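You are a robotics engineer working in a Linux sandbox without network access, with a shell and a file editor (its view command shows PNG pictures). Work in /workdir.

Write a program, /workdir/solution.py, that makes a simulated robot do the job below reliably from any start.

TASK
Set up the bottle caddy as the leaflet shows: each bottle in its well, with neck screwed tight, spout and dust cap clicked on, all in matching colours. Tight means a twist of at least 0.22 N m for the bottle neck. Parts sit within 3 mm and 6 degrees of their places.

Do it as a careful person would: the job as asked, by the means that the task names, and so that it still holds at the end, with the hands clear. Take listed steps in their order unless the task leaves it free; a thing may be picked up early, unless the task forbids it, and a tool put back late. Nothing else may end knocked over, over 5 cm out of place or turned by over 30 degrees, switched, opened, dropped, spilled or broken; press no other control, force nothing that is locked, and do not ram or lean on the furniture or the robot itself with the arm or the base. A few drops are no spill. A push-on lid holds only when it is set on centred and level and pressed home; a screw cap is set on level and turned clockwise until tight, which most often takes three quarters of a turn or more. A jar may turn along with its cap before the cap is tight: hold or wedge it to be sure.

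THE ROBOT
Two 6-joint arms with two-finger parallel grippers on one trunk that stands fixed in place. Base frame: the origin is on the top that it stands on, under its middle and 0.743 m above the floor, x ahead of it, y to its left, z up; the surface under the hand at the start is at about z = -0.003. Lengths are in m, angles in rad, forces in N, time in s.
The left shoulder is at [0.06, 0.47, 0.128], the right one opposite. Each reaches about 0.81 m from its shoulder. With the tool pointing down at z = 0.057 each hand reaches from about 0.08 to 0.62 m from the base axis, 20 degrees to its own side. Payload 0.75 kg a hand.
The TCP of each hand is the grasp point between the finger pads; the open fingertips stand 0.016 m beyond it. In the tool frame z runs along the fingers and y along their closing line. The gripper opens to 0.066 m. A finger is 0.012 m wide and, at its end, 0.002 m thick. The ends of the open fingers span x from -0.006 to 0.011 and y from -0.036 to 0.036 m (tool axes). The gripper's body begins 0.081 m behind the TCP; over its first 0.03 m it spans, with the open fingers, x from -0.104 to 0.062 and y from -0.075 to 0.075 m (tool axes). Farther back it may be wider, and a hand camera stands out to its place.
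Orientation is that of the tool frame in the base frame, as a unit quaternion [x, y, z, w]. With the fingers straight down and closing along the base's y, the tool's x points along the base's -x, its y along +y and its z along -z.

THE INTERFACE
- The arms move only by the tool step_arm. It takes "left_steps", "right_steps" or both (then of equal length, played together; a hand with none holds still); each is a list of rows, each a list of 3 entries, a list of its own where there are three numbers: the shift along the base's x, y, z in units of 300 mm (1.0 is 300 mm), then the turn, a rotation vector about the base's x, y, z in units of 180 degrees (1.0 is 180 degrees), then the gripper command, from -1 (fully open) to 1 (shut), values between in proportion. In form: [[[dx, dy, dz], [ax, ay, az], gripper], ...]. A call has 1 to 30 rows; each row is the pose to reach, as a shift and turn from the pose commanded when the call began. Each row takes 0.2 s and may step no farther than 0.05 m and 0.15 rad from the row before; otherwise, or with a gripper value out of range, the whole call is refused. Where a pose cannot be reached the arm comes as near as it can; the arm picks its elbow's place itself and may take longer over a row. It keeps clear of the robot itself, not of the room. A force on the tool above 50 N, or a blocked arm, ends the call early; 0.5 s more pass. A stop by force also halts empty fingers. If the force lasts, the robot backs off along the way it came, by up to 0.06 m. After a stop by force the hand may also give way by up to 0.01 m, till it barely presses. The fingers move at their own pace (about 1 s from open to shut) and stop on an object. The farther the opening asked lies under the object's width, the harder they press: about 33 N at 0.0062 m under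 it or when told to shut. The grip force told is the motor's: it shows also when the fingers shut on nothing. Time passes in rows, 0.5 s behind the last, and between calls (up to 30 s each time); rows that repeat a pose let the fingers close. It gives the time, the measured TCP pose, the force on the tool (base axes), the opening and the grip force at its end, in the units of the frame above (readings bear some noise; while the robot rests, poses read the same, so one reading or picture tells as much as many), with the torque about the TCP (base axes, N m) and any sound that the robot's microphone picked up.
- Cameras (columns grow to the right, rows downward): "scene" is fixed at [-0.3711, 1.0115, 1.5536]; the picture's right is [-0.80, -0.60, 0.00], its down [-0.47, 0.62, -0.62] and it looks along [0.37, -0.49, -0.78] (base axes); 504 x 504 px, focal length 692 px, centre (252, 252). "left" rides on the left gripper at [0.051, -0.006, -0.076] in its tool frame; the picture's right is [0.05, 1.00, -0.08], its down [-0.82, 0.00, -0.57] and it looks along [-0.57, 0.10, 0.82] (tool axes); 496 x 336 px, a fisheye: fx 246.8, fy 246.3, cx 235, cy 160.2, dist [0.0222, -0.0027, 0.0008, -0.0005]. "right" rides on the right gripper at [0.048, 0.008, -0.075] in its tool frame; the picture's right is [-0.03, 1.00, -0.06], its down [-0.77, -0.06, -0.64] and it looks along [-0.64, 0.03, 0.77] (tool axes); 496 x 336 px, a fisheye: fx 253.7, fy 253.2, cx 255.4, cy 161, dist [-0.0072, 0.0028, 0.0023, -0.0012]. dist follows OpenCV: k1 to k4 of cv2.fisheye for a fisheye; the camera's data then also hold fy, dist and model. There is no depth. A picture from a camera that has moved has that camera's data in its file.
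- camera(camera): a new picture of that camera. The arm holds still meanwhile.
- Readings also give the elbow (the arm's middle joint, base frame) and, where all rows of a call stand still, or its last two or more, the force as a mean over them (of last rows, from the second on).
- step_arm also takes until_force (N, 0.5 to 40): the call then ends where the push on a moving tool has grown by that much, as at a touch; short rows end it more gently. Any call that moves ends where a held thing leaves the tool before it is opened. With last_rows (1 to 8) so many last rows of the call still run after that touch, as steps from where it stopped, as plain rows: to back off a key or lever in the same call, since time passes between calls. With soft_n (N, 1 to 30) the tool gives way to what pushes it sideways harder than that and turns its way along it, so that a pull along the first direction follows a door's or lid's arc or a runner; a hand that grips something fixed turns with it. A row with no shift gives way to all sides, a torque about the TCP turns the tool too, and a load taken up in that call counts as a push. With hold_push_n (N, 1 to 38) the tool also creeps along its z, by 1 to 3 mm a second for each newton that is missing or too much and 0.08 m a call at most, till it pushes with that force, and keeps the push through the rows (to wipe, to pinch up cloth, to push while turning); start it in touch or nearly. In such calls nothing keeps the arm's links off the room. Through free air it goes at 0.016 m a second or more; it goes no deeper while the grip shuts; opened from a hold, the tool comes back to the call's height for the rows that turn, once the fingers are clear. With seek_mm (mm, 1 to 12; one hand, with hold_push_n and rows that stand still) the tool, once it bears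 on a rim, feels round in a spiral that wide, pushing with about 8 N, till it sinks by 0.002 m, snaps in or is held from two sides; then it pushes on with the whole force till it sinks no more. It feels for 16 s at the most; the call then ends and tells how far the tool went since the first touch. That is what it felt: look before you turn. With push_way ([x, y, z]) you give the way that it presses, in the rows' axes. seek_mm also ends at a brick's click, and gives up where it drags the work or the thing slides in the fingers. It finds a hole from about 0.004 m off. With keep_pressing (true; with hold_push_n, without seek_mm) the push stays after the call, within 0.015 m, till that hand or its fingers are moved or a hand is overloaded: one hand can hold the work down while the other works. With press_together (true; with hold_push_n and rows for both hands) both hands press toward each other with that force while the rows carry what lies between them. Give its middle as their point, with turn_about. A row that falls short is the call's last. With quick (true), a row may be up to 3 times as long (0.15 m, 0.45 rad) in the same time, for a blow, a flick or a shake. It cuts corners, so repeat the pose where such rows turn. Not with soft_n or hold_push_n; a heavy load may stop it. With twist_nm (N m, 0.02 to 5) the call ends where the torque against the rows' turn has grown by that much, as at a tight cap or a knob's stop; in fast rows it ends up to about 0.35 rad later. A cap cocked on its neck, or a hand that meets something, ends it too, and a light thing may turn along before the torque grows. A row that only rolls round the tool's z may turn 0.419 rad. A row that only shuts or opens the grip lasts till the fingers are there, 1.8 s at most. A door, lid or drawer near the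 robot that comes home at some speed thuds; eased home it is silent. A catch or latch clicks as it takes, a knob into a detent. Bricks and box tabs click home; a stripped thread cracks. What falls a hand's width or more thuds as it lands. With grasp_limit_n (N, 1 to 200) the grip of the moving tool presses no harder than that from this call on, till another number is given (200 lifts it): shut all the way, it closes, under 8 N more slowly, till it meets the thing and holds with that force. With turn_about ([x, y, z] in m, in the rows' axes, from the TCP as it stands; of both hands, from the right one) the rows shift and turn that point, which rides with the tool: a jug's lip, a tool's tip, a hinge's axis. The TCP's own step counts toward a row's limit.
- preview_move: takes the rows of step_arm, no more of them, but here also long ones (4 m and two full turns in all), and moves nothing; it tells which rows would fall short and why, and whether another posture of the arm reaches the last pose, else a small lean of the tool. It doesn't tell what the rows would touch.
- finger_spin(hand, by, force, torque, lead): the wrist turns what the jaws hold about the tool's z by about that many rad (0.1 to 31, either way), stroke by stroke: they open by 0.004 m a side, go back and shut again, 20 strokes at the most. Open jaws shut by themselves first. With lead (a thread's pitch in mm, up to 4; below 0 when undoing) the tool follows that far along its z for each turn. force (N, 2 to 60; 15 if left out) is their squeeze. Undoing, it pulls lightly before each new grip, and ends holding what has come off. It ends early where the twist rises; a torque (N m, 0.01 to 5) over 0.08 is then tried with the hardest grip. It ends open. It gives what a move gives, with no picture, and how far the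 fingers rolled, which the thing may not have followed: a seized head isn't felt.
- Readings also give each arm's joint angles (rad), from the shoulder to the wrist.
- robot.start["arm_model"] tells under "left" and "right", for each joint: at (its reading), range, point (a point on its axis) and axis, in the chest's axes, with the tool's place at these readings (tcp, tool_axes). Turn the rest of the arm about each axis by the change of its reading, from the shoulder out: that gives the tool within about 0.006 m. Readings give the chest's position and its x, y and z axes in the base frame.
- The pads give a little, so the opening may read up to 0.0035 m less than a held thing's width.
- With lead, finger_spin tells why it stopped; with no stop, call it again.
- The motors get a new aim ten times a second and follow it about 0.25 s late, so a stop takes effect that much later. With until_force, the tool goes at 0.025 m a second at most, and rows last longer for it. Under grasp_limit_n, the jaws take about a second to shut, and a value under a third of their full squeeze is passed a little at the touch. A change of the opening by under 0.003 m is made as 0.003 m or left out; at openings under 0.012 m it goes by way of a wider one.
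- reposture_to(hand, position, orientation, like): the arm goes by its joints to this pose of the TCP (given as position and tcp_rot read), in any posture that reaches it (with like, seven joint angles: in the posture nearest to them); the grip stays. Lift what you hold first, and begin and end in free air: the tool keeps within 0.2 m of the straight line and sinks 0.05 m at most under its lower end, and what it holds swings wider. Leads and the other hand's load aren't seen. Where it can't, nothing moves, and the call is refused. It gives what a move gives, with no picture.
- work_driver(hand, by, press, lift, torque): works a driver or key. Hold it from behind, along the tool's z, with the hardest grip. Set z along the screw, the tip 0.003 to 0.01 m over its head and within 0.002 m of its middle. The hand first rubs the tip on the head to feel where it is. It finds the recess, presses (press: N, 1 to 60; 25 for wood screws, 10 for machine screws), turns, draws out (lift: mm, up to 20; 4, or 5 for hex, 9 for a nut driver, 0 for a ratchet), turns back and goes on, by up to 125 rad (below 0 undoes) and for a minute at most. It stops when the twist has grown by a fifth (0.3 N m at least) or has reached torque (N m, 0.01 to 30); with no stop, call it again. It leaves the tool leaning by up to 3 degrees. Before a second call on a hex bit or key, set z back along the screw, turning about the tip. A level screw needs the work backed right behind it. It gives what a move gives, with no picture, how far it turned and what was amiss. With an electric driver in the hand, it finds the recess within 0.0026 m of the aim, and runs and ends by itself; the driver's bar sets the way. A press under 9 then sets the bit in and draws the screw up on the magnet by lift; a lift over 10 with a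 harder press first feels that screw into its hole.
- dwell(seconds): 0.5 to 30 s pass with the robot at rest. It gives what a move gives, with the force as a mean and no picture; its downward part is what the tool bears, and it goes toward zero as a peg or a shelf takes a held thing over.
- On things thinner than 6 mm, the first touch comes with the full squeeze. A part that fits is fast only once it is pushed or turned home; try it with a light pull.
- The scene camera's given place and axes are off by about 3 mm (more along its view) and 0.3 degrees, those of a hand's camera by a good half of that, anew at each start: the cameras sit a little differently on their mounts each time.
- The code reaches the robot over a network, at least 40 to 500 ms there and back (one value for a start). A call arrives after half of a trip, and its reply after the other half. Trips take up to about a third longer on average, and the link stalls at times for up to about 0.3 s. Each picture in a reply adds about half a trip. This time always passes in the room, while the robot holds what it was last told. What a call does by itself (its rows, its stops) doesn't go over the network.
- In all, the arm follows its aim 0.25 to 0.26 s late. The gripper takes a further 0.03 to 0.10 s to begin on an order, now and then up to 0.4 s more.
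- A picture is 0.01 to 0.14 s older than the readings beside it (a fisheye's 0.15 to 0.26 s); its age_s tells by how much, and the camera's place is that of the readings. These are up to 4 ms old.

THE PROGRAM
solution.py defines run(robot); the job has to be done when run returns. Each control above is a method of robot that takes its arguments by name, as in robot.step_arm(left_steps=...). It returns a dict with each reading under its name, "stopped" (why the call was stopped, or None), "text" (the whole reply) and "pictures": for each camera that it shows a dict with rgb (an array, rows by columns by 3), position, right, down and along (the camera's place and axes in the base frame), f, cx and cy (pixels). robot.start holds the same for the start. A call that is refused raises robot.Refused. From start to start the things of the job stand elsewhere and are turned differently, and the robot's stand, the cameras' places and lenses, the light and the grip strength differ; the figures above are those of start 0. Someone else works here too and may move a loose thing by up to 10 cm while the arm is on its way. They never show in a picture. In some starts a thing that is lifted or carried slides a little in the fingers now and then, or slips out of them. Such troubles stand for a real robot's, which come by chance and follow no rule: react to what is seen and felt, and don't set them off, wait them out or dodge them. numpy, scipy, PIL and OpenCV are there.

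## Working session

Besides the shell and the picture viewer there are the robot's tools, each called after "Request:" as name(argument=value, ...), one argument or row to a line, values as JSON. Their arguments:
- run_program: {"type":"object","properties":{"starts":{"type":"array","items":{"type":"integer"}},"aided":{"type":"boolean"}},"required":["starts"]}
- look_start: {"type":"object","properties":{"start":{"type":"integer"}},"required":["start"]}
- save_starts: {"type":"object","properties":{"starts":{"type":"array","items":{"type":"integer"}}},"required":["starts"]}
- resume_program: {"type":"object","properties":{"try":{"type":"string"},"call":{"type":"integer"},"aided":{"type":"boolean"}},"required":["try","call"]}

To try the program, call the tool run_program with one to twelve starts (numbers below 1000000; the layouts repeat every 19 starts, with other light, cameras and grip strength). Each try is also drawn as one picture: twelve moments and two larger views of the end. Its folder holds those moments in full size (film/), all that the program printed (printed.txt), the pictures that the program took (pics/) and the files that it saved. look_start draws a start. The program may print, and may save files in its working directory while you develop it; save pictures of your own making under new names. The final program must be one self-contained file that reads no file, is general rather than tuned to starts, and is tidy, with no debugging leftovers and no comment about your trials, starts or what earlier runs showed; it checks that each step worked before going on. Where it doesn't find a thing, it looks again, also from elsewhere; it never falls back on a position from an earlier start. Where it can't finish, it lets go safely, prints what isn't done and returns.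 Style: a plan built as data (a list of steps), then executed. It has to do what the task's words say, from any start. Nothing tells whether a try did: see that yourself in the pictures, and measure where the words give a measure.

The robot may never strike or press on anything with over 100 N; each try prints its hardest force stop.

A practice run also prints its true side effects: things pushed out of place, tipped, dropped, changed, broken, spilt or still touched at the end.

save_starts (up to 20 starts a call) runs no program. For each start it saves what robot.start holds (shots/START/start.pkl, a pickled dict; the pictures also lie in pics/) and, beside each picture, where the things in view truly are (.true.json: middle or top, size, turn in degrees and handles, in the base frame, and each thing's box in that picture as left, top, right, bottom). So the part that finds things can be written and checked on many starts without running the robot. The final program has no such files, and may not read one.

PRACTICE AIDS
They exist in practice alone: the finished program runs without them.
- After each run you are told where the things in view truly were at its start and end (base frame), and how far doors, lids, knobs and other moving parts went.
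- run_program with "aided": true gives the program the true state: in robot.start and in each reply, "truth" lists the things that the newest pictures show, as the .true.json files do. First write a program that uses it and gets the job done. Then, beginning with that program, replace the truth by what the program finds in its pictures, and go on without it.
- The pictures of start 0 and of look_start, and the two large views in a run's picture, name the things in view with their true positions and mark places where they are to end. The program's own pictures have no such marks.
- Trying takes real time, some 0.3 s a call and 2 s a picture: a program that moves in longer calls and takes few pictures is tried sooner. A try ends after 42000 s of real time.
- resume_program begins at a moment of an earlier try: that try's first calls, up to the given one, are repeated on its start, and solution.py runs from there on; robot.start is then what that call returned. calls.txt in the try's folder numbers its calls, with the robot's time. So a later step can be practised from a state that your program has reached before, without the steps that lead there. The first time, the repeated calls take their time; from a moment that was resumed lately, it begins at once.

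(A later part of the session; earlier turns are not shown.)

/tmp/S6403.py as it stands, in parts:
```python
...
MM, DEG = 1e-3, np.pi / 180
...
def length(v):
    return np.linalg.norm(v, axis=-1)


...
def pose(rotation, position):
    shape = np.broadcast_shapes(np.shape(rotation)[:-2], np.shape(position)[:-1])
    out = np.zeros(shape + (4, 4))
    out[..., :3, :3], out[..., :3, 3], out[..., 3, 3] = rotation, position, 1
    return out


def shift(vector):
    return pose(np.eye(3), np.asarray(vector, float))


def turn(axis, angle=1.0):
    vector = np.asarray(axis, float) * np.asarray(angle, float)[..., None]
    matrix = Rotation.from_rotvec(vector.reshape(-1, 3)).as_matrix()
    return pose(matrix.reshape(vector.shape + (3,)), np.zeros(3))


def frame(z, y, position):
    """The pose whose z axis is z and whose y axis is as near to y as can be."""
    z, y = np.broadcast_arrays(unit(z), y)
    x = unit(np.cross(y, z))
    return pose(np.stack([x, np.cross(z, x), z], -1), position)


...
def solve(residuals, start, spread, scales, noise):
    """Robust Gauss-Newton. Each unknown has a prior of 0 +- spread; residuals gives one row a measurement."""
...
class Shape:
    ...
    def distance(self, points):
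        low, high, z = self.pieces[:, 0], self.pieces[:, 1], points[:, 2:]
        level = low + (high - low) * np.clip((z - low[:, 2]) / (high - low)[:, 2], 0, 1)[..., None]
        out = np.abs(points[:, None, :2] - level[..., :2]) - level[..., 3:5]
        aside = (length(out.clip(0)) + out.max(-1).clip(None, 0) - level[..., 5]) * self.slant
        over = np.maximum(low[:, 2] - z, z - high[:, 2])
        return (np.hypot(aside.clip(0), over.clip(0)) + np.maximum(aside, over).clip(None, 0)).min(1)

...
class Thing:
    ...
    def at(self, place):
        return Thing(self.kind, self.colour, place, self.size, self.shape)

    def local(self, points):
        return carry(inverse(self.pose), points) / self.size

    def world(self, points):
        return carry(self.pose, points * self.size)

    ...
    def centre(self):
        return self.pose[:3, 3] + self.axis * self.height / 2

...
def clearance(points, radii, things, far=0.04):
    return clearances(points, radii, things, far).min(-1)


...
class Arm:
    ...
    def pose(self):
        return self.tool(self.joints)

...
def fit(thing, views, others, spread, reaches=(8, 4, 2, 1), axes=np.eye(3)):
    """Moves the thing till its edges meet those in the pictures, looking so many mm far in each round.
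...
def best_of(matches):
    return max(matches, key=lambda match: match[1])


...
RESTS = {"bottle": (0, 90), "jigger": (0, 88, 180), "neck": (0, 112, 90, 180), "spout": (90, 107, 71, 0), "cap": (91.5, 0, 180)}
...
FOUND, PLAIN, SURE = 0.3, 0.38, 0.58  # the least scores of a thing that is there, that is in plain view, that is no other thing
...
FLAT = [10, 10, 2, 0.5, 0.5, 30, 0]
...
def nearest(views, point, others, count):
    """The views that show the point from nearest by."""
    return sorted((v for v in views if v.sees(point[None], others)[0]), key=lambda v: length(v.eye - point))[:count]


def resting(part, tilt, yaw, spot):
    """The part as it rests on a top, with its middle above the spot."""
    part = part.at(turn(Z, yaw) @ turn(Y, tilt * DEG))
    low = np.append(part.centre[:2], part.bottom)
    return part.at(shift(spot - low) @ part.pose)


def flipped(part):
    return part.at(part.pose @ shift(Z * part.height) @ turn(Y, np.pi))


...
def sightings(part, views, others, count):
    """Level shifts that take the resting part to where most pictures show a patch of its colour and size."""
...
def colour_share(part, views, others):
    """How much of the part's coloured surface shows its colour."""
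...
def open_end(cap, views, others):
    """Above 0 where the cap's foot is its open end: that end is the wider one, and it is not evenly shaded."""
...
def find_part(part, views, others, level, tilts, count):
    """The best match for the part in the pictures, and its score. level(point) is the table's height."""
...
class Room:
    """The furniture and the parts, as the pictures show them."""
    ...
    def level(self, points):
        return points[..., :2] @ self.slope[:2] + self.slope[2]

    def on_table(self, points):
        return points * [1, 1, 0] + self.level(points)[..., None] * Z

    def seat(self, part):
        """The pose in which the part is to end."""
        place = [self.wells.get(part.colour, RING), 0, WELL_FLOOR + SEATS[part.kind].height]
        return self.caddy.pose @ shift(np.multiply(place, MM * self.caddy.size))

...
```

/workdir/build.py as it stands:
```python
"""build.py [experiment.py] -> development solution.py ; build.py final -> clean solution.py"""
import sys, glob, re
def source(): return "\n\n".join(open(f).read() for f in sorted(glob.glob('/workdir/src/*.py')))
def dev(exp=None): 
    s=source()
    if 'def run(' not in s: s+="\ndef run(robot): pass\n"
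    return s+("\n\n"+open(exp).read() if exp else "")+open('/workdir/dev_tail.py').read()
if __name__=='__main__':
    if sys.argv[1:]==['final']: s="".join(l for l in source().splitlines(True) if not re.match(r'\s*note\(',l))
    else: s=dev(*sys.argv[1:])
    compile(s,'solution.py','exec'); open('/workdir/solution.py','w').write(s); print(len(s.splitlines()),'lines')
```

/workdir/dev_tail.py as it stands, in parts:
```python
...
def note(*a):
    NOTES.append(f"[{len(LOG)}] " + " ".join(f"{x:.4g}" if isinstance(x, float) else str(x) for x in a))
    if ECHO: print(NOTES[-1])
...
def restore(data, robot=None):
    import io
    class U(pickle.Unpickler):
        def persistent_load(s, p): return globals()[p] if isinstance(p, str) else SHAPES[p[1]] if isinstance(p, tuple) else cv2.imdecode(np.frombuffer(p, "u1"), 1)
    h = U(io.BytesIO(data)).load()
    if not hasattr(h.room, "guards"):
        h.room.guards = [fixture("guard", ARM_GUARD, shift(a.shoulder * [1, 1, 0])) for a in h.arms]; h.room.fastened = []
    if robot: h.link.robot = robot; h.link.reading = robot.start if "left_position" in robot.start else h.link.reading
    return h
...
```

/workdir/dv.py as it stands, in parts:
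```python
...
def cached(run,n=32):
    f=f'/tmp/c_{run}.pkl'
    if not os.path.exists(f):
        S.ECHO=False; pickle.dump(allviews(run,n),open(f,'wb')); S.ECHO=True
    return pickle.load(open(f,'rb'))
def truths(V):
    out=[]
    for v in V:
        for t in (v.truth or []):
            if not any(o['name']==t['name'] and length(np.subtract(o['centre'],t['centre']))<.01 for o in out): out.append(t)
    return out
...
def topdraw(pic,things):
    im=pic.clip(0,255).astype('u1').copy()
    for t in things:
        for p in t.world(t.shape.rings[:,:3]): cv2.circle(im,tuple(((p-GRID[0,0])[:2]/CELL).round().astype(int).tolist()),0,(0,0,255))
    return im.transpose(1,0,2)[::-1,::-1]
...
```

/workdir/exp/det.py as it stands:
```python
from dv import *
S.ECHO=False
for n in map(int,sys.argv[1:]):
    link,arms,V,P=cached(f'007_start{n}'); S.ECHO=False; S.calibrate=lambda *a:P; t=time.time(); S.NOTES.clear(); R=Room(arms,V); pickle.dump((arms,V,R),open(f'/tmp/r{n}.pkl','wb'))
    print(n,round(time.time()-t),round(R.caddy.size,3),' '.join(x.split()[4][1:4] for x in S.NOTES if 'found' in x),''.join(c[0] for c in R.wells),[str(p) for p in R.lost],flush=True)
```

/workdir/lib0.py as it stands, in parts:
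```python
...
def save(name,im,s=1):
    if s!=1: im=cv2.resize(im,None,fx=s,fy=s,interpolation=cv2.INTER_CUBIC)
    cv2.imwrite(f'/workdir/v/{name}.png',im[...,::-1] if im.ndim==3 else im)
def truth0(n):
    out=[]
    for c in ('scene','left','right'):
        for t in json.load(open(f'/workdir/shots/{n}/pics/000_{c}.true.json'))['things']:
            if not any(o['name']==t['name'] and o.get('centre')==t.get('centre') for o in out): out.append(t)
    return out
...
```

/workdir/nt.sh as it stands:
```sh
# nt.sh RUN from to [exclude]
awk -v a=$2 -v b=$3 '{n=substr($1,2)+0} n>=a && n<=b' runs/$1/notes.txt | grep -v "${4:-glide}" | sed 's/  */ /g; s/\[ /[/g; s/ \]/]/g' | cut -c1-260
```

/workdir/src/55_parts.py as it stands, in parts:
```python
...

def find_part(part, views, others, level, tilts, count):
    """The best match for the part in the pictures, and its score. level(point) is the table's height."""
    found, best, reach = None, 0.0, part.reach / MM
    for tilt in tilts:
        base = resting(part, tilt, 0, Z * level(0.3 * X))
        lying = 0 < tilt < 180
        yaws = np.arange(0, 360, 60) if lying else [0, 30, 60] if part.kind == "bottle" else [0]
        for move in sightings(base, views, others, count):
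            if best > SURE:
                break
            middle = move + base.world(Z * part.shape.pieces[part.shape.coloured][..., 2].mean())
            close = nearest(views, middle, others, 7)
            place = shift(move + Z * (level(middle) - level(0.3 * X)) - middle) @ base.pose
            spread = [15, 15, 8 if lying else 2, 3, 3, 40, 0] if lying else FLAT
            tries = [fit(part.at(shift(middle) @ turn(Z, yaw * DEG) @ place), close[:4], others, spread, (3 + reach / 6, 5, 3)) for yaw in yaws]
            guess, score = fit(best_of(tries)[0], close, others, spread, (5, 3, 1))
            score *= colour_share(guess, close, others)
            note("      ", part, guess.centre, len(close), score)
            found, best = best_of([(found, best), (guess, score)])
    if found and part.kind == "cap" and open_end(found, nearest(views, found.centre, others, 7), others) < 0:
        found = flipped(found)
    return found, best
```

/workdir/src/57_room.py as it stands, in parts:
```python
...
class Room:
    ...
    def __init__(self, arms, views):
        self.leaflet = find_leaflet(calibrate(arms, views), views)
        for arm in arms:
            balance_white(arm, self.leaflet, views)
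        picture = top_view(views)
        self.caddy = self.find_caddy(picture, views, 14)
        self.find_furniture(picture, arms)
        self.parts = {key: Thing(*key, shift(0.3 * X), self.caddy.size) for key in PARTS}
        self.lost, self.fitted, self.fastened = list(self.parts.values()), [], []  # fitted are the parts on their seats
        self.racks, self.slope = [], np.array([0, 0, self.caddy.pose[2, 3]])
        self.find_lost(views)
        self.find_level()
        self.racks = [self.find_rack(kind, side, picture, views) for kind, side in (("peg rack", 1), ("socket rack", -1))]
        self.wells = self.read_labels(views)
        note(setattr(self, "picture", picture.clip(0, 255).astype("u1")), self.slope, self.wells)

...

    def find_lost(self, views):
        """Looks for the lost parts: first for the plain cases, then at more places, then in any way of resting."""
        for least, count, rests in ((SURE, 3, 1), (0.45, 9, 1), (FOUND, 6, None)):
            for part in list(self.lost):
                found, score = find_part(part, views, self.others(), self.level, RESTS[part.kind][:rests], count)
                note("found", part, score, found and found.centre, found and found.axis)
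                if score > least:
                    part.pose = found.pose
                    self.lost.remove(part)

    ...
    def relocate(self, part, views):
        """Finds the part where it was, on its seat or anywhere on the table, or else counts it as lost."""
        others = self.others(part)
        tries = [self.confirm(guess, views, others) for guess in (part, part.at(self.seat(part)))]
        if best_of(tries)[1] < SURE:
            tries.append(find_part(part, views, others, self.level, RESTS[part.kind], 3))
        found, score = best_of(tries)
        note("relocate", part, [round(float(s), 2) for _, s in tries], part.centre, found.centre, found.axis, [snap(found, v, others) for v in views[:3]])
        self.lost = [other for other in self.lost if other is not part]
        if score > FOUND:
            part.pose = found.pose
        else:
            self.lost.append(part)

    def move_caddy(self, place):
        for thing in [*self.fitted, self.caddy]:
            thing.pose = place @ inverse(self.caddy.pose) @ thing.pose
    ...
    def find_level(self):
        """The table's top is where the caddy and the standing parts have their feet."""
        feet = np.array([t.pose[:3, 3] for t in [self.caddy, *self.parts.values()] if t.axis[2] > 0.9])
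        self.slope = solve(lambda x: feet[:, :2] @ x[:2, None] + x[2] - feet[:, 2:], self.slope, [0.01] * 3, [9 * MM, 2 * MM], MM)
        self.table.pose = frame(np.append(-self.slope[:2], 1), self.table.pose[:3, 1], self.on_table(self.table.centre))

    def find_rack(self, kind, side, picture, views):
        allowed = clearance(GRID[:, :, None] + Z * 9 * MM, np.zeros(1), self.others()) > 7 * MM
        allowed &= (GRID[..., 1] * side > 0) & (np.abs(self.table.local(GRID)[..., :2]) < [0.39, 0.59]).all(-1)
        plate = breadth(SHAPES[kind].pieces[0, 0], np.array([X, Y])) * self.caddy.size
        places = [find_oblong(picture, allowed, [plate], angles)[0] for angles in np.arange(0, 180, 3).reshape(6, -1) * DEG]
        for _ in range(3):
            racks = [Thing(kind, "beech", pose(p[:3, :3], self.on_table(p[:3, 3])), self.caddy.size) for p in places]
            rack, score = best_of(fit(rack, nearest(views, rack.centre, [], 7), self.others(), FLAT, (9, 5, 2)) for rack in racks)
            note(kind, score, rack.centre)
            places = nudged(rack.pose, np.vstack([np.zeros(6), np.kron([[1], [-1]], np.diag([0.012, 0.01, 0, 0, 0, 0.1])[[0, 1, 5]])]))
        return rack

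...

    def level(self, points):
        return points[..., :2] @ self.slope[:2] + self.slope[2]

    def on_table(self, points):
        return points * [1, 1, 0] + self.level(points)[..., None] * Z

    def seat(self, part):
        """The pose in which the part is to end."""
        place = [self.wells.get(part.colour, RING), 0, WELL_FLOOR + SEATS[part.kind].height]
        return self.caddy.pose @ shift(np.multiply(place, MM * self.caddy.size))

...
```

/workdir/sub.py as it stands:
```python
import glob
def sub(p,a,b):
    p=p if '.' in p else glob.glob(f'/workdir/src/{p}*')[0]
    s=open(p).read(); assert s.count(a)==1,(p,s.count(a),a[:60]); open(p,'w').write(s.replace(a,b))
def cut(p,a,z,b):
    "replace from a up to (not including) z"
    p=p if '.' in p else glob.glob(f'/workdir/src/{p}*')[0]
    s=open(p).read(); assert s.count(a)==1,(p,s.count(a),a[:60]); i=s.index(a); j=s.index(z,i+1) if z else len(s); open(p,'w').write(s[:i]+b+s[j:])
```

View /workdir/v/a.png

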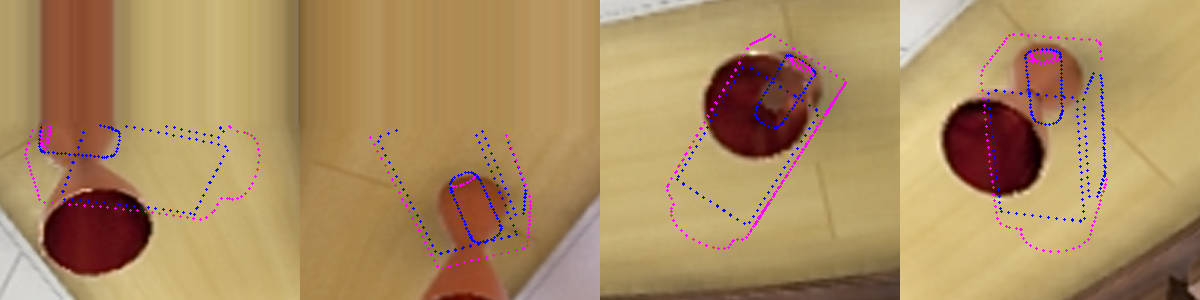

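```bash
cd /workdir && cat > /tmp/q.py <<'E'
from dv import *
link,arms,V,P=cached('007_start9'); S.ECHO=False; S.calibrate=lambda *a:P; R=Room(arms,V)
print('\n'.join(x[:110] for x in S.NOTES if 'orange cap' in x or 'jigger' in x or 'yellow cap' in x))
print([(t['name'],t['centre']) for t in truths(V)+truth0(9) if 'cap' in t['name'] or 'jigger' in t['name']], [a.balance for a in arms])
save('a',cv2.resize(topdraw(R.picture,[*R.parts.values(),*R.racks]),None,fx=2,fy=2))
E
./py /tmp/q.py
```

```text
[0]        copper jigger [ 0.4603 -0.031   0.0297] 7 0.6646
[0] found copper jigger 0.6646 [ 0.4603 -0.031   0.0297] [0.009  0.0084 0.9999]
[0]        orange cap [ 0.4979 -0.2637 -0.0033] 7 0.2494
[0]        orange cap [ 0.5937  0.3167 -0.0082] 7 0.4677
[0]        orange cap [ 0.4399 -0.0403 -0.0045] 0 0
[0] found orange cap 0.4677 [ 0.5937  0.3167 -0.0082] [ 0.6345 -0.7693 -0.0749]
[0]        yellow cap [ 0.4962 -0.327  -0.0095] 7 0.2532
[0]        yellow cap [ 0.284   0.3758 -0.0057] 7 0.6062
[0] found yellow cap 0.6062 [ 0.284   0.3758 -0.0057] [-0.9009 -0.4341  0.0033]
[0]        orange cap [ 0.5937  0.3167 -0.0082] 7 0.4677
[0]        orange cap [ 0.4399 -0.0403 -0.0045] 0 0
[0]        orange cap [ 0.4594 -0.0292 -0.0089] 7 0.4963
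[0]        orange cap [ 0.7744  0.1481 -0.0006] 2 0.3959
[0]        orange cap [ 0.2552 -0.0372 -0.0045] 0 0
[0]        orange cap [ 0.7777  0.1711 -0.0011] 3 0.3483
[0]        orange cap [ 0.249   0.2515 -0.0038] 7 0.1685
[0]        orange cap [ 0.7765  0.2776 -0.017 ] 7 0.1732
[0]        orange cap [ 0.7831  0.3557 -0.0165] 5 0.3577
[0] found orange cap 0.4963 [ 0.4594 -0.0292 -0.0089] [-0.6443  0.7551 -0.1211]
[('copper jigger', [0.456, -0.034, 0.035]), ('dust cap', [0.227, 0.019, -0.001]), ('dust cap', [0.596, 0.313, -0.001]), ('dust cap', [0.494, 0.159, -0.001]), ('copper jigger', [0.456, -0.034, 0.035]), ('dust cap', [0.227, 0.019, -0.001]), ('dust cap', [0.596, 0.313, -0.001]), ('dust cap', [0.494, 0.159, -0.001])] [array([0.9322, 1.0612, 1.0166], dtype=float32), array([0.9836, 0.9955, 1.0222], dtype=float32)]
```

View /workdir/v/a.png

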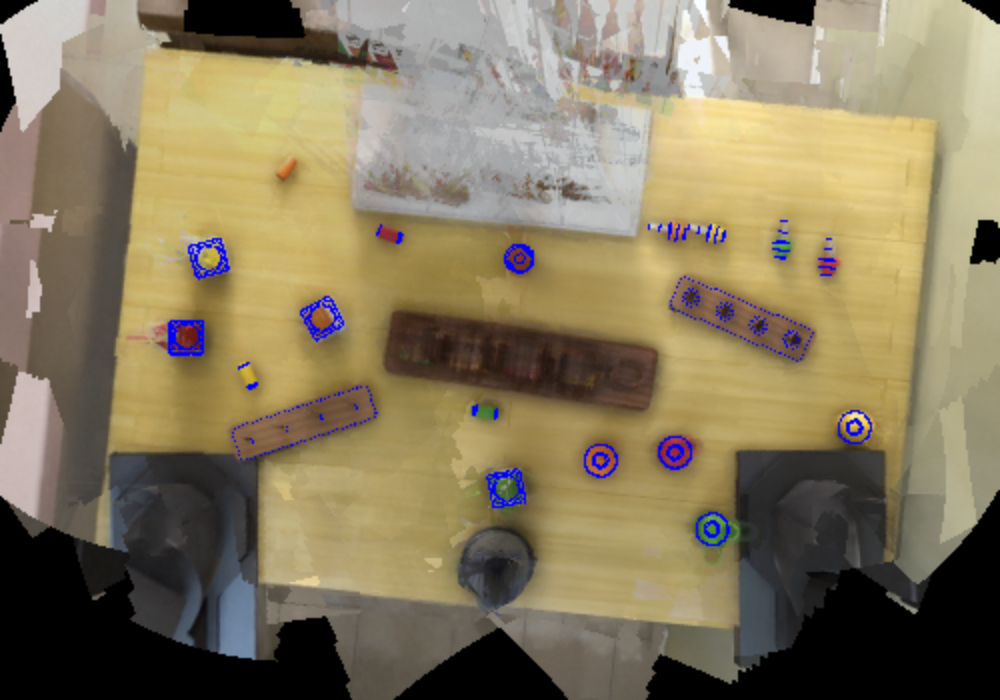

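```bash
cd /workdir && cat > /tmp/ed.py <<'E'
from sub import *
cut('55','\n\ndef find_part(',None,'')
sub('57','''    def find_lost(self, views):''','''    def find_part(self, part, views, tilts, count):
        """The best match for the part on the table, and its score."""
        found, best, others = None, 0.0, self.others(part)
        for tilt in tilts:
            base = resting(part, tilt, 0, self.on_table(0.3 * X))
            lying = 0 < tilt < 180
            yaws = np.arange(0, 360, 60) if lying else np.arange(0, 90, 30 if part.kind == "bottle" else 90)
            for move in sightings(base, views, others, count):
                if best > SURE:
                    break
                middle = move + base.world(Z * part.shape.pieces[part.shape.coloured][..., 2].mean())
                close, spread = nearest(views, middle, others, 7), [15, 15, 8, 3, 3, 40, 0] if lying else FLAT
                places = shift(self.on_table(middle)) @ turn(Z, yaws * DEG) @ shift(move - middle * [1, 1, 0] - Z * base.bottom) @ base.pose
                guess, _ = best_of(fit(part.at(place), close[:4], others, spread, (3 + part.reach / MM / 6, 5, 3)) for place in places)
                guess, score = fit(guess, close, others, spread, (5, 3, 1))
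                score *= colour_share(guess, close, others) * self.credit(guess.centre, others)
                note("      ", part, guess.centre, len(close), score)
                found, best = best_of([(found, best), (guess, score)])
        if found and part.kind == "cap" and open_end(found, nearest(views, found.centre, others, 7), others) < 0:
            found = flipped(found)
        return found, best

    def credit(self, point, others):
        """0 where no part can be, and under 1 where a close look has found nothing before."""
        on_top = self.table.shape.distance(self.table.local(self.on_table(point))[None])[0] < 0.015
        free = clearance(point[None], np.zeros(1), others) > 0
        return on_top * free * 0.75 ** sum(length(point - blank) < 0.02 for blank in self.blanks)

    def find_lost(self, views):''')
sub('57','find_part(part, views, self.others(), self.level, RESTS[part.kind][:rests], count)','self.find_part(part, views, RESTS[part.kind][:rests], count)')
sub('57','find_part(part, views, others, self.level, RESTS[part.kind], 3)','self.find_part(part, views, RESTS[part.kind], 3)')
sub('57','''        else:
            self.lost.append(part)
''','''        else:
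            self.lost.append(part)
            self.blanks.append(part.centre)
''')
sub('57','self.racks, self.slope = [], np.array([0, 0, self.caddy.pose[2, 3]])','self.racks, self.blanks = [], []')
sub('57','self.slope, self.wells)','self.table.axis, self.wells)')
cut('57','        self.slope = solve(','    def find_rack','''        plane = solve(lambda x: feet[:, :2] @ x[:2, None] + x[2] - feet[:, 2:], Z * feet[0], [0.01] * 3, [9 * MM, 2 * MM], MM)
        middle = self.table.centre[:2]
        self.table.pose = frame(np.append(-plane[:2], 1), self.table.pose[:3, 1], np.append(middle, middle @ plane[:2] + plane[2]))

''')
cut('57','    def level(self, points):','    def seat(','''    def on_table(self, points):
        return self.table.world(self.table.local(points) * [1, 1, 0])

''')
sub('dev_tail.py','h.room.fastened = []','h.room.fastened = []; h.room.blanks = []')
E
PYTHONPATH=. python3 /tmp/ed.py; grep -n "level(\|slope" src/*.py | grep -v "^src/10\|^src/20" | cut -c1-140; (./py exp/det.py 9 0 2 3 > /tmp/d1.txt 2>&1 & ./py exp/det.py 4 5 6 8 > /tmp/d2.txt 2>&1; wait); cat /tmp/d1.txt /tmp/d2.txt | cut -c1-200; python3 build.py
```

```text
src/57_room.py:95:        self.find_level()
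src/57_room.py:209:    def find_level(self):
9 46 1.028 .68 .47 .74 .62 .66 .64 .80 .74 .55 .87 .51 .79 .40 .76 .46 .84 .60 .47 .55 .51 .40 .46 .40 gory []
0 24 1.015 .76 .83 .57 .73 .77 .82 .09 .81 .73 .79 .77 .76 .71 .92 .82 .49 .65 .57 .78 .55 gory []
2 22 1.03 .78 .68 .71 .63 .70 .76 .64 .62 .75 .74 .64 .69 .59 .72 .62 .83 .82 gory []
3 21 1.038 .75 .88 .73 .63 .79 .91 .85 .85 .79 .90 .79 .73 .74 .77 .81 .91 .88 gory []
4 23 1.083 .85 .70 .87 .76 .62 .84 .82 .89 .81 .89 .76 .81 .67 .82 .82 .78 .82 gory []
5 24 0.955 .82 .77 .80 .70 .87 .88 .84 .65 .86 .81 .66 .82 .80 .82 .88 .94 .80 gory []
6 25 0.959 .71 .62 .75 .65 .75 .79 .86 .85 .81 .76 .80 .83 .47 .87 .75 .75 .80 .47 gory []
8 25 0.967 .60 .59 .68 .62 .84 .84 .85 .93 .83 .86 .80 .87 .74 .90 .89 .82 .80 gory []
1873 lines
```

```bash
cd /workdir && python3 build.py && ./py exp/dry.py 9 2>&1 | tail -n 8 | cut -c1-160; ls runs | tail -n 3
```

```text
1873 lines
tighten green neck: the green neck does not sit right
tighten orange neck: the orange neck does not sit right
tighten red neck: the red neck does not sit right
tighten yellow neck: the yellow neck does not sit right
9 undone 0 sim 2189 cpu 58 calls 777 pics 400 takes 25
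025_start4
026_start4
027_start1
```

Request:
run_program(
  starts=[0,4,9,6],
  aided=true,
)

```text
start 0: the program ran to its end; ended at 1981 s after 1533 calls; force stops 0; side effects: none; picture: runs/028_start0/film.png
truly, at the start (base frame, m): lime bottle middle [0.436, 0.065, 0.051], turned 85.0 degrees; orange bottle middle [0.33, 0.37, 0.051], turned -161.0 degrees; hibiscus bottle middle [0.445, 0.364, 0.051], turned -136.0 degrees; agave bottle middle [0.391, 0.244, 0.051], turned -57.0 degrees; copper jigger middle [0.186, -0.244, 0.04], turned 82.0 degrees; bottle neck middle [0.235, -0.508, 0.02], turned 48.0 degrees; pour spout middle [0.509, -0.292, 0.009], turned -11.0 degrees; dust cap middle [0.348, 0.467, 0.004], turned 94.0 degrees; bottle neck middle [0.222, -0.303, 0.02], turned -142.0 degrees; pour spout middle [0.395, -0.142, 0.009], turned 1.0 degrees; dust cap middle [0.16, 0.051, 0.004], turned -116.0 degrees; bottle neck middle [0.423, -0.019, 0.02], turned 168.0 degrees; pour spout middle [0.301, -0.305, 0.009], turned -14.0 degrees; dust cap middle [0.508, 0.472, 0.004], turned 119.0 degrees; bottle neck middle [0.172, -0.09, 0.02], turned -154.0 degrees; dust cap middle [0.406, 0.486, 0.004], turned -166.0 degrees
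truly, at the end (base frame, m): lime bottle middle [0.324, 0.153, 0.069], turned -2.0 degrees; orange bottle middle [0.32, 0.074, 0.069], turned 178.0 degrees; hibiscus bottle middle [0.318, -0.006, 0.069], turned 88.0 degrees; agave bottle middle [0.314, -0.085, 0.069], turned -2.0 degrees; copper jigger middle [0.31, -0.158, 0.058], turned -150.0 degrees; bottle neck middle [0.324, 0.153, 0.135], turned 1.0 degrees; pour spout middle [0.324, 0.153, 0.173], turned -145.0 degrees; dust cap middle [0.324, 0.153, 0.188], turned 169.0 degrees; bottle neck middle [0.32, 0.074, 0.135], turned -125.0 degrees; pour spout middle [0.32, 0.074, 0.173], turned -147.0 degrees; dust cap middle [0.32, 0.074, 0.188], turned 166.0 degrees; bottle neck middle [0.318, -0.006, 0.135], turned -136.0 degrees; pour spout middle [0.318, -0.006, 0.173], turned 178.0 degrees; dust cap middle [0.318, -0.006, 0.188], turned 172.0 degrees; bottle neck middle [0.314, -0.085, 0.135], turned -71.0 degrees; pour spout middle [0.314, -0.085, 0.173], turned -159.0 degrees
The caddy is set up.

start 4: the program ran to its end; ended at 2021 s after 1388 calls; force stops 0; side effects: none; picture: runs/028_start4/film.png
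truly, at the start (base frame, m): lime bottle middle [0.549, 0.468, 0.054], turned 155.0 degrees; orange bottle middle [0.447, 0.275, 0.054], turned 54.0 degrees; hibiscus bottle middle [0.589, 0.264, 0.054], turned -151.0 degrees; agave bottle middle [0.419, -0.002, 0.054], turned -9.0 degrees; copper jigger middle [0.182, -0.057, 0.043], turned 99.0 degrees; bottle neck middle [0.527, -0.433, 0.022], turned -64.0 degrees; pour spout middle [0.228, -0.474, 0.009], turned 11.0 degrees; dust cap middle [0.17, 0.253, 0.005], turned 85.0 degrees; bottle neck middle [0.275, -0.58, 0.022], turned -72.0 degrees; pour spout middle [0.31, -0.477, 0.01], turned -15.0 degrees; dust cap middle [0.303, 0.212, 0.005], turned 75.0 degrees; bottle neck middle [0.558, -0.301, 0.022], turned -5.0 degrees; pour spout middle [0.323, -0.296, 0.01], turned 157.0 degrees; dust cap middle [0.538, 0.324, 0.005], turned 110.0 degrees; bottle neck middle [0.078, -0.284, 0.022], turned 168.0 degrees; pour spout middle [0.082, -0.218, 0.01], turned 177.0 degrees
truly, at the end (base frame, m): lime bottle middle [0.302, 0.127, 0.074], turned 179.0 degrees; orange bottle middle [0.299, 0.043, 0.074], turned -91.0 degrees; hibiscus bottle middle [0.298, -0.041, 0.074], turned 179.0 degrees; agave bottle middle [0.296, -0.125, 0.074], turned -2.0 degrees; copper jigger middle [0.293, -0.204, 0.063], turned 136.0 degrees; bottle neck middle [0.302, 0.127, 0.144], turned 137.0 degrees; pour spout middle [0.302, 0.127, 0.185], turned -126.0 degrees; dust cap middle [0.302, 0.127, 0.201], turned 178.0 degrees; bottle neck middle [0.299, 0.043, 0.144], turned -39.0 degrees; pour spout middle [0.299, 0.043, 0.185], turned -159.0 degrees; dust cap middle [0.299, 0.043, 0.201], turned 170.0 degrees; bottle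 neck middle [0.298, -0.041, 0.144], turned 108.0 degrees; pour spout middle [0.298, -0.041, 0.185], turned -24.0 degrees; dust cap middle [0.298, -0.041, 0.201], turned -72.0 degrees; bottle neck middle [0.296, -0.125, 0.144], turned 133.0 degrees; pour spout middle [0.296, -0.125, 0.185], turned -70.0 degrees
insert red cap: the red cap is not where it should be
insert yellow cap: there is no room to handle the yellow cap
The caddy is set up.

start 9: the program ran to its end; ended at 2930 s after 2089 calls; force stops 1, the hardest at 50 N; side effects: none; picture: runs/028_start9/film.png
truly, at the start (base frame, m): lime bottle middle [0.112, -0.014, 0.046], turned 100.0 degrees; orange bottle middle [0.368, 0.261, 0.046], turned 118.0 degrees; hibiscus bottle middle [0.342, 0.464, 0.046], turned -1.0 degrees; agave bottle middle [0.459, 0.43, 0.046], turned 14.0 degrees; copper jigger middle [0.456, -0.034, 0.035], turned 3.0 degrees; bottle neck middle [0.05, -0.322, 0.015], turned 45.0 degrees; pour spout middle [0.483, -0.427, 0.003], turned -95.0 degrees; dust cap middle [0.227, 0.019, -0.001], turned 173.0 degrees; bottle neck middle [0.154, -0.156, 0.015], turned -94.0 degrees; pour spout middle [0.498, -0.255, 0.003], turned -62.0 degrees; dust cap middle [0.596, 0.313, -0.001], turned 52.0 degrees; bottle neck middle [0.166, -0.268, 0.015], turned -97.0 degrees; pour spout middle [0.457, -0.495, 0.003], turned -94.0 degrees; dust cap middle [0.494, 0.159, -0.001], turned -22.0 degrees; bottle neck middle [0.203, -0.535, 0.015], turned -67.0 degrees; pour spout middle [0.495, -0.314, 0.003], turned -14.0 degrees
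truly, at the end (base frame, m): lime bottle middle [0.329, 0.116, 0.064], turned 81.0 degrees; orange bottle middle [0.317, 0.037, 0.064], turned 171.0 degrees; hibiscus bottle middle [0.305, -0.042, 0.064], turned 81.0 degrees; agave bottle middle [0.292, -0.121, 0.064], turned -99.0 degrees; copper jigger middle [0.28, -0.195, 0.054], turned 26.0 degrees; bottle neck middle [0.329, 0.116, 0.131], turned 103.0 degrees; pour spout middle [0.329, 0.116, 0.17], turned -150.0 degrees; dust cap middle [0.329, 0.116, 0.185], turned 14.0 degrees; bottle neck middle [0.317, 0.037, 0.131], turned -163.0 degrees; pour spout middle [0.317, 0.037, 0.17], turned -172.0 degrees; dust cap middle [0.596, 0.313, -0.001], turned 52.0 degrees; bottle neck middle [0.305, -0.042, 0.131], turned -113.0 degrees; pour spout middle [0.305, -0.042, 0.17], turned -152.0 degrees; dust cap middle [0.305, -0.042, 0.185], turned 151.0 degrees; bottle neck middle [0.292, -0.121, 0.131], turned 21.0 degrees; pour spout middle [0.292, -0.121, 0.17], turned -61.0 degrees
insert orange neck: the right arm did not get there: stopped in row 18 (right hand): the held thing left the tool; the commanded pose is now the measured one
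insert orange neck: the orange neck is not where it should be
click orange spout: the orange spout did not click
click orange spout: the orange spout did not click
click orange spout: the orange spout did not click
click orange spout: the orange spout did not click
click orange spout: the left arm did not get there: stopped in row 1 (left hand): the force on the tool passed its limit at 50 N (the readings are from after the stop); the commanded pose is now the measured one
click orange spout: the orange spout did not click
click orange spout: the orange spout did not click
click orange spout: the orange spout did not click
Not done: click orange spout, insert orange cap, click orange cap

start 6: the program ran to its end; ended at 2777 s after 1860 calls; force stops 0; side effects: pb orange cap was dropped, not set down; picture: runs/028_start6/film.png
truly, at the start (base frame, m): lime bottle middle [0.364, 0.411, 0.048], turned -93.0 degrees; orange bottle middle [0.407, -0.06, 0.048], turned -1.0 degrees; hibiscus bottle middle [0.595, 0.303, 0.048], turned -165.0 degrees; agave bottle middle [0.437, 0.124, 0.048], turned 127.0 degrees; copper jigger middle [0.188, 0.26, 0.039], turned -2.0 degrees; bottle neck middle [0.238, 0.075, 0.019], turned -148.0 degrees; pour spout middle [0.472, -0.477, 0.009], turned 34.0 degrees; dust cap middle [0.39, 0.334, 0.005], turned -152.0 degrees; bottle neck middle [0.118, -0.349, 0.019], turned 171.0 degrees; pour spout middle [0.376, -0.457, 0.009], turned -72.0 degrees; dust cap middle [0.293, 0.218, 0.018], turned -155.0 degrees; bottle neck middle [0.094, -0.231, 0.019], turned 101.0 degrees; pour spout middle [0.252, -0.301, 0.009], turned -116.0 degrees; dust cap middle [0.463, 0.417, 0.005], turned 33.0 degrees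; bottle neck middle [0.16, -0.079, 0.019], turned 16.0 degrees; pour spout middle [0.513, -0.343, 0.009], turned -60.0 degrees
truly, at the end (base frame, m): lime bottle middle [0.338, 0.13, 0.066], turned 171.0 degrees; orange bottle middle [0.327, 0.056, 0.066], turned -9.0 degrees; hibiscus bottle middle [0.315, -0.017, 0.066], turned 81.0 degrees; agave bottle middle [0.303, -0.091, 0.066], turned 170.0 degrees; copper jigger middle [0.292, -0.161, 0.056], turned 83.0 degrees; bottle neck middle [0.338, 0.13, 0.128], turned 92.0 degrees; pour spout middle [0.338, 0.13, 0.164], turned -153.0 degrees; dust cap middle [0.338, 0.13, 0.178], turned -149.0 degrees; bottle neck middle [0.327, 0.056, 0.128], turned 159.0 degrees; pour spout middle [0.327, 0.056, 0.164], turned -155.0 degrees; dust cap middle [0.406, 0.03, 0.005], turned -94.0 degrees; bottle neck middle [0.315, -0.017, 0.128], turned 144.0 degrees; pour spout middle [0.315, -0.017, 0.164], turned -172.0 degrees; bottle neck middle [0.303, -0.091, 0.128], turned -126.0 degrees; pour spout middle [0.303, -0.091, 0.164], turned -31.0 degrees; dust cap middle [0.303, -0.091, 0.178], turned 163.0 degrees
insert yellow bottle: the walnut caddy is not where it should be
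insert yellow spout: the fingers did not get round the yellow spout
insert orange cap: the left arm did not get there: stopped in row 3 (left hand): the held thing left the tool; the commanded pose is now the measured one
insert red cap: the red cap does not go in
insert orange cap: there is no room to handle the orange cap
insert orange cap: there is no room to handle the orange cap
insert orange cap: there is no room to handle the orange cap
insert orange cap: there is no room to handle the orange cap
insert orange cap: there is no room to handle the orange cap
insert orange cap: there is no room to handle the orange cap
insert orange cap: there is no room to handle the orange cap
Not done: insert orange cap, click orange cap
```

View /workdir/runs/028_start0/film.png

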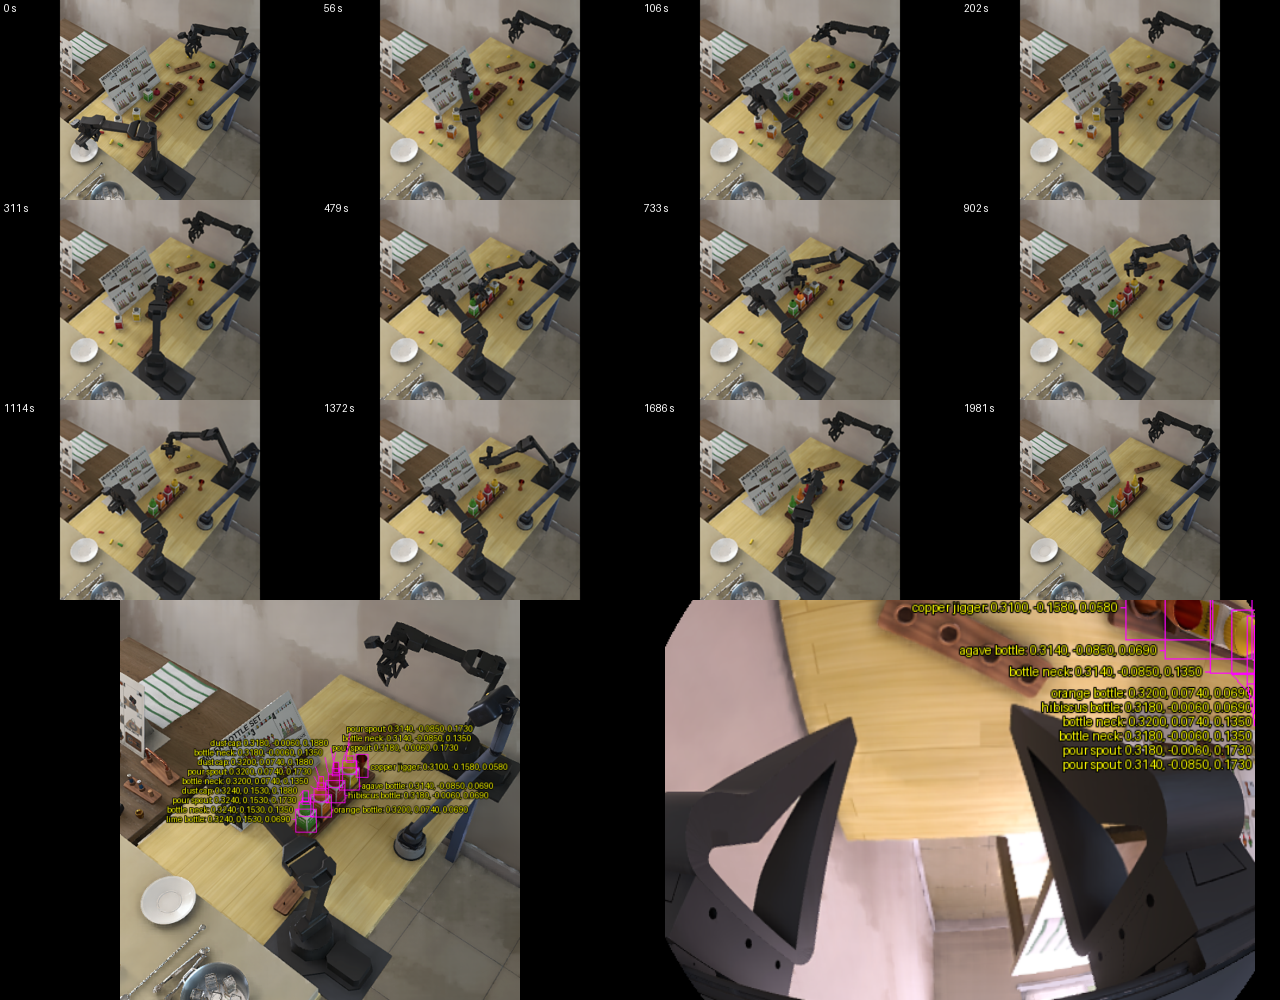

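```bash
cd /workdir; for r in 0 4 9 6; do echo == $r; grep "SETBACK\|robot:\|slid?" runs/028_start$r/notes.txt | grep -v "twist\|heard: snap'\]$" | sed 's/  */ /g' | cut -c1-170 | head -40; done
```

```text
== 0
[420] robot: step_arm ['stopped in row 5 (left hand): the torque grew by the amount asked; the commanded pose is now the measured one']
[510] robot: step_arm ['stopped in row 5 (left hand): the torque grew by the amount asked; the commanded pose is now the measured one']
[599] robot: step_arm ['stopped in row 5 (right hand): the torque grew by the amount asked; the commanded pose is now the measured one']
[686] robot: step_arm ['stopped in row 5 (right hand): the torque grew by the amount asked; the commanded pose is now the measured one']
== 4
[436] robot: step_arm ['stopped in row 15 (left hand): the torque grew by the amount asked; the commanded pose is now the measured one']
[521] robot: step_arm ['stopped in row 16 (left hand): the torque grew by the amount asked; the commanded pose is now the measured one']
[618] robot: step_arm ['stopped in row 15 (right hand): the torque grew by the amount asked; the commanded pose is now the measured one']
[693] robot: step_arm ['stopped in row 16 (right hand): the torque grew by the amount asked; the commanded pose is now the measured one']
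[961] slid? 0.5193 0.5145 0.7903
[1168] SETBACK insert red cap the red cap is not where it should be
[1174] SETBACK insert yellow cap there is no room to handle the yellow cap
== 9
[204] slid? 0.3472 0.3534 0.58
[471] robot: step_arm ['stopped in row 11 (left hand): the torque grew by the amount asked; the commanded pose is now the measured one']
[501] robot: step_arm ['heard: thud', 'stopped in row 18 (right hand): the held thing left the tool; the commanded pose is now the measured one']
[502] SETBACK insert orange neck the right arm did not get there: stopped in row 18 (right hand): the held thing left the tool; the commanded pose is now the measured one
[591] robot: step_arm ['stopped in row 11 (right hand): the torque grew by the amount asked; the commanded pose is now the measured one']
[674] robot: step_arm ['stopped in row 11 (right hand): the torque grew by the amount asked; the commanded pose is now the measured one']
[712] SETBACK insert orange neck the orange neck is not where it should be
[875] robot: step_arm ['stopped in row 10 (left hand): the torque grew by the amount asked; the commanded pose is now the measured one']
[1084] SETBACK click orange spout the orange spout did not click
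[1266] SETBACK click orange spout the orange spout did not click
[1381] SETBACK click orange spout the orange spout did not click
[1426] SETBACK click orange spout the orange spout did not click
[1470] robot: step_arm ['stopped in row 1 (left hand): the force on the tool passed its limit at 50 N (the readings are from after the stop); the commanded pose is now th
[1471] SETBACK click orange spout the left arm did not get there: stopped in row 1 (left hand): the force on the tool passed its limit at 50 N (the readings are from afte
[1585] SETBACK click orange spout the orange spout did not click
[1628] SETBACK click orange spout the orange spout did not click
[1673] SETBACK click orange spout the orange spout did not click
[1762] slid? 0.2573 0.7257 0.58
[1766] slid? 0.3456 0.6719 0.7257
[1768] slid? 0.245 0.6349 0.6719
[1773] slid? 0.3588 0.5215 0.6349
[1780] slid? 0.1045 0.5967 0.5714
[1791] slid? 0.246 0.7544 0.537
== 6
[354] SETBACK insert yellow bottle the walnut caddy is not where it should be
[438] robot: step_arm ['stopped in row 15 (left hand): the torque grew by the amount asked; the commanded pose is now the measured one']
[529] robot: step_arm ['stopped in row 14 (left hand): the torque grew by the amount asked; the commanded pose is now the measured one']
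[620] robot: step_arm ['stopped in row 15 (right hand): the torque grew by the amount asked; the commanded pose is now the measured one']
[695] robot: step_arm ['stopped in row 15 (right hand): the torque grew by the amount asked; the commanded pose is now the measured one']
[723] slid? 0.422 0.4443 0.6266
[799] slid? 0.3391 0.3447 0.6625
[958] SETBACK insert yellow spout the fingers did not get round the yellow spout
[1170] slid? 0.3839 0.6528 0.58
[1198] slid? 0.2387 0.5132 0.4475
[1201] slid? 0.2746 0.6632 0.5132
[1206] slid? 0.3013 0.3466 0.6632
[1211] slid? 0.2894 0.3285 0.5969
[1219] slid? 0.212 0.3575 0.5372
[1223] robot: step_arm ['heard: thud', 'stopped in row 3 (left hand): the held thing left the tool; the commanded pose is now the measured one']
[1224] SETBACK insert orange cap the left arm did not get there: stopped in row 3 (left hand): the held thing left the tool; the commanded pose is now the measured one
[1272] slid? 0.3138 0.547 0.7029
[1280] slid? 0.2231 0.5054 0.5709
[1284] slid? 0.2931 0.4822 0.5138
[1289] slid? 0.3295 0.8714 0.4822
[1324] SETBACK insert red cap the red cap does not go in
[1420] SETBACK insert orange cap there is no room to handle the orange cap
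[1539] slid? 0.3126 0.4483 0.4693
[1608] SETBACK insert orange cap there is no room to handle the orange cap
[1616] SETBACK insert orange cap there is no room to handle the orange cap
[1625] SETBACK insert orange cap there is no room to handle the orange cap
[1701] SETBACK insert orange cap there is no room to handle the orange cap
[1710] SETBACK insert orange cap there is no room to handle the orange cap
[1718] SETBACK insert orange cap there is no room to handle the orange cap
```

```bash
cd /workdir && sh nt.sh 028_start9 1015 1086 "glide\|refit\|settle\|open end" | cut -c1-230; echo; sh nt.sh 028_start9 1455 1471 "glide\|refit\|settle\|open end" | cut -c1-130
```

```text
[1019] lower 0.2055 [-0. 0.4 1.7] [0.4 1.1 2.4]
[1020] lower -1.794 [-0.2 0.3 -1.] [0.7 0.8 2.1]
[1021] took orange spout 23.8 24.27 12.5 0 [-0.6 -4.1 0.2]
[1023] hold orange spout 0.76 [-0.7 0.1 -1.] [0.5 -0.1 0.4] #223
[1027] hold orange spout 0.63 [0.3 -0. -0.4] [-0.2 -0.1 -0.2] #224
[1030] hold orange spout 0.66 [-0. -0. 0.] [-0.1 -0.1 -0.] #226
[1033] hold orange spout 0.71 [-0. -0. 0.1] [-0.1 -0.2 -0.1] #228
[1035] lower 13.94 [-0.1 -0.1 12.9] [-0.2 2.1 4.1]
[1036] lower 9.941 [0.3 0.3 9.8] [-0.3 1.1 3.4]
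[1037] lower 5.941 [0.2 0.4 5.1] [0.2 0.3 2.9]
[1038] lower 1.941 [0.4 0.5 2.9] [0.4 2. 3.4]
[1039] lower -0.9698 [1.2 1.2 1.6] [1. 7.2 8.5]
[1040] hold orange spout 0.63 [-0.1 0. 0.1] [0. 0.1 0.] #230
[1041] in -1.6 [1.3 1. -0.1] 1.221 ([('bottle', [317, 37, 64], 0), ('neck', [317, 38, 131], 0), ('spout', [318, 38, 171], 0)], array([321.4, 43.1, 167.]))
[1042] robot: step_arm ['heard: snap']
[1043] released 0.5404 0.216
[1046] seated 0.67 [0.3 0.6 -0.5] 1.13 #232 ([('bottle', [317, 37, 64], 0), ('neck', [317, 37, 131], 0), ('spout', [317, 37, 170], 0)], array([321.4, 43.1, 167.]))
[1046] caddy 0.56 [1.3 -0. -0.] -8.569
[1046] STEP click orange spout checkpoint 1046
[1046] choice orange spout [0.3, 2.6] left 0
[1061] lower -0.05295 [-0.1 -0.2 -1.1] [6.5 -11.2 3.7]
[1063] push [-0.1 -0.4 1.2] [2.8 -4.8 3.1]
[1064] push [-0.5 -0.6 1.1] [3.4 -6.4 5.8]
[1065] push [-0.2 -0.5 0.8] [1.2 -1. 7.]
[1066] push [-0.1 -0.6 0.7] [2.9 -6.9 14.4]
[1067] push [-0.5 0.2 0.9] [-3.5 3.7 8.5]
[1068] push [-0.3 -0.2 1.] [-3.8 5.3 10.2]
[1069] push [0. -0.8 1.] [1.9 -5.9 19.8]
[1070] push [-0.1 -0.6 0.6] [-3.1 4.2 16.2]
[1071] push [-0.4 -0.1 -3.] [-2.6 3.2 16.5]
[1072] push [-0.2 -0.5 -3.1] [2.1 -6.8 24.4]
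[1073] push [-0.5 -0.5 -3.4] [2.7 -7.4 29.1]
[1074] push [-0.5 -0. -3.4] [0. -4.3 30.5]
[1075] push [-0.5 0.2 -3.3] [-7.3 9.1 23.4]
[1076] push [-0.3 -0.1 -3.5] [-6.5 9.3 25.7]
[1077] push [-0.3 -0.1 -3.9] [-8. 11.9 27.1]
[1078] push [-0.2 -0.3 -3.9] [-8.5 9.7 29.6]
[1079] push [-0.2 -0.3 -3.9] [-5.2 3.4 37.]
[1080] push [-0.2 -0.4 -3.9] [-3.3 2.2 43.8]
[1084] clicked ([('bottle', [317, 37, 64], 0), ('neck', [317, 37, 131], 0), ('spout', [317, 37, 170], 0)], array([321.6, 41.7, 168.4]))
[1084] SETBACK click orange spout the orange spout did not click

[1455] push [-0.2 -0. -1.3] [1.4 -1.6 8.8]
[1456] push [0. 0.2 -1.4] [0.3 -2.4 13.8]
[1457] push [-0.2 0.5 -3.5] [-4.1 5.3 9.8]
[1458] push [0. 0.2 -4.8] [2.4 -5.1 18.8]
[1459] push [-0.3 -0.4 -5.1] [1.3 -3.6 21.6]
[1460] push [-0.5 -0.1 -4.8] [2.1 -5.4 24.6]
[1461] push [-0.6 -0.4 -4.9] [-2.8 4.5 23.5]
[1462] push [-0.4 -0.1 -5.2] [-6.5 9.3 20.4]
[1463] push [-0.3 -0.3 -5.2] [-0.1 -1.4 32.7]
[1464] push [-0.5 -0.4 -5.2] [-4.9 6.6 28.]
[1465] push [-0.9 -0.9 -5.] [-6.5 7.5 28.3]
[1466] push [-0.9 -0.7 -5.] [-8.6 12.2 28.5]
[1467] push [-0.9 -0.7 -5.1] [-7.7 9.1 32.4]
[1468] push [-0.9 -0.7 -5.1] [-9.8 12.1 33.8]
[1469] push [-0.9 -0.6 -4.8] [-11.1 15.9 33.4]
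[1470] robot: step_arm ['stopped in row 1 (left hand): the force on the tool passed its limit at 50 N (the readings are from after
[1471] SETBACK click orange spout the left arm did not get there: stopped in row 1 (left hand): the force on the tool passed its l
```

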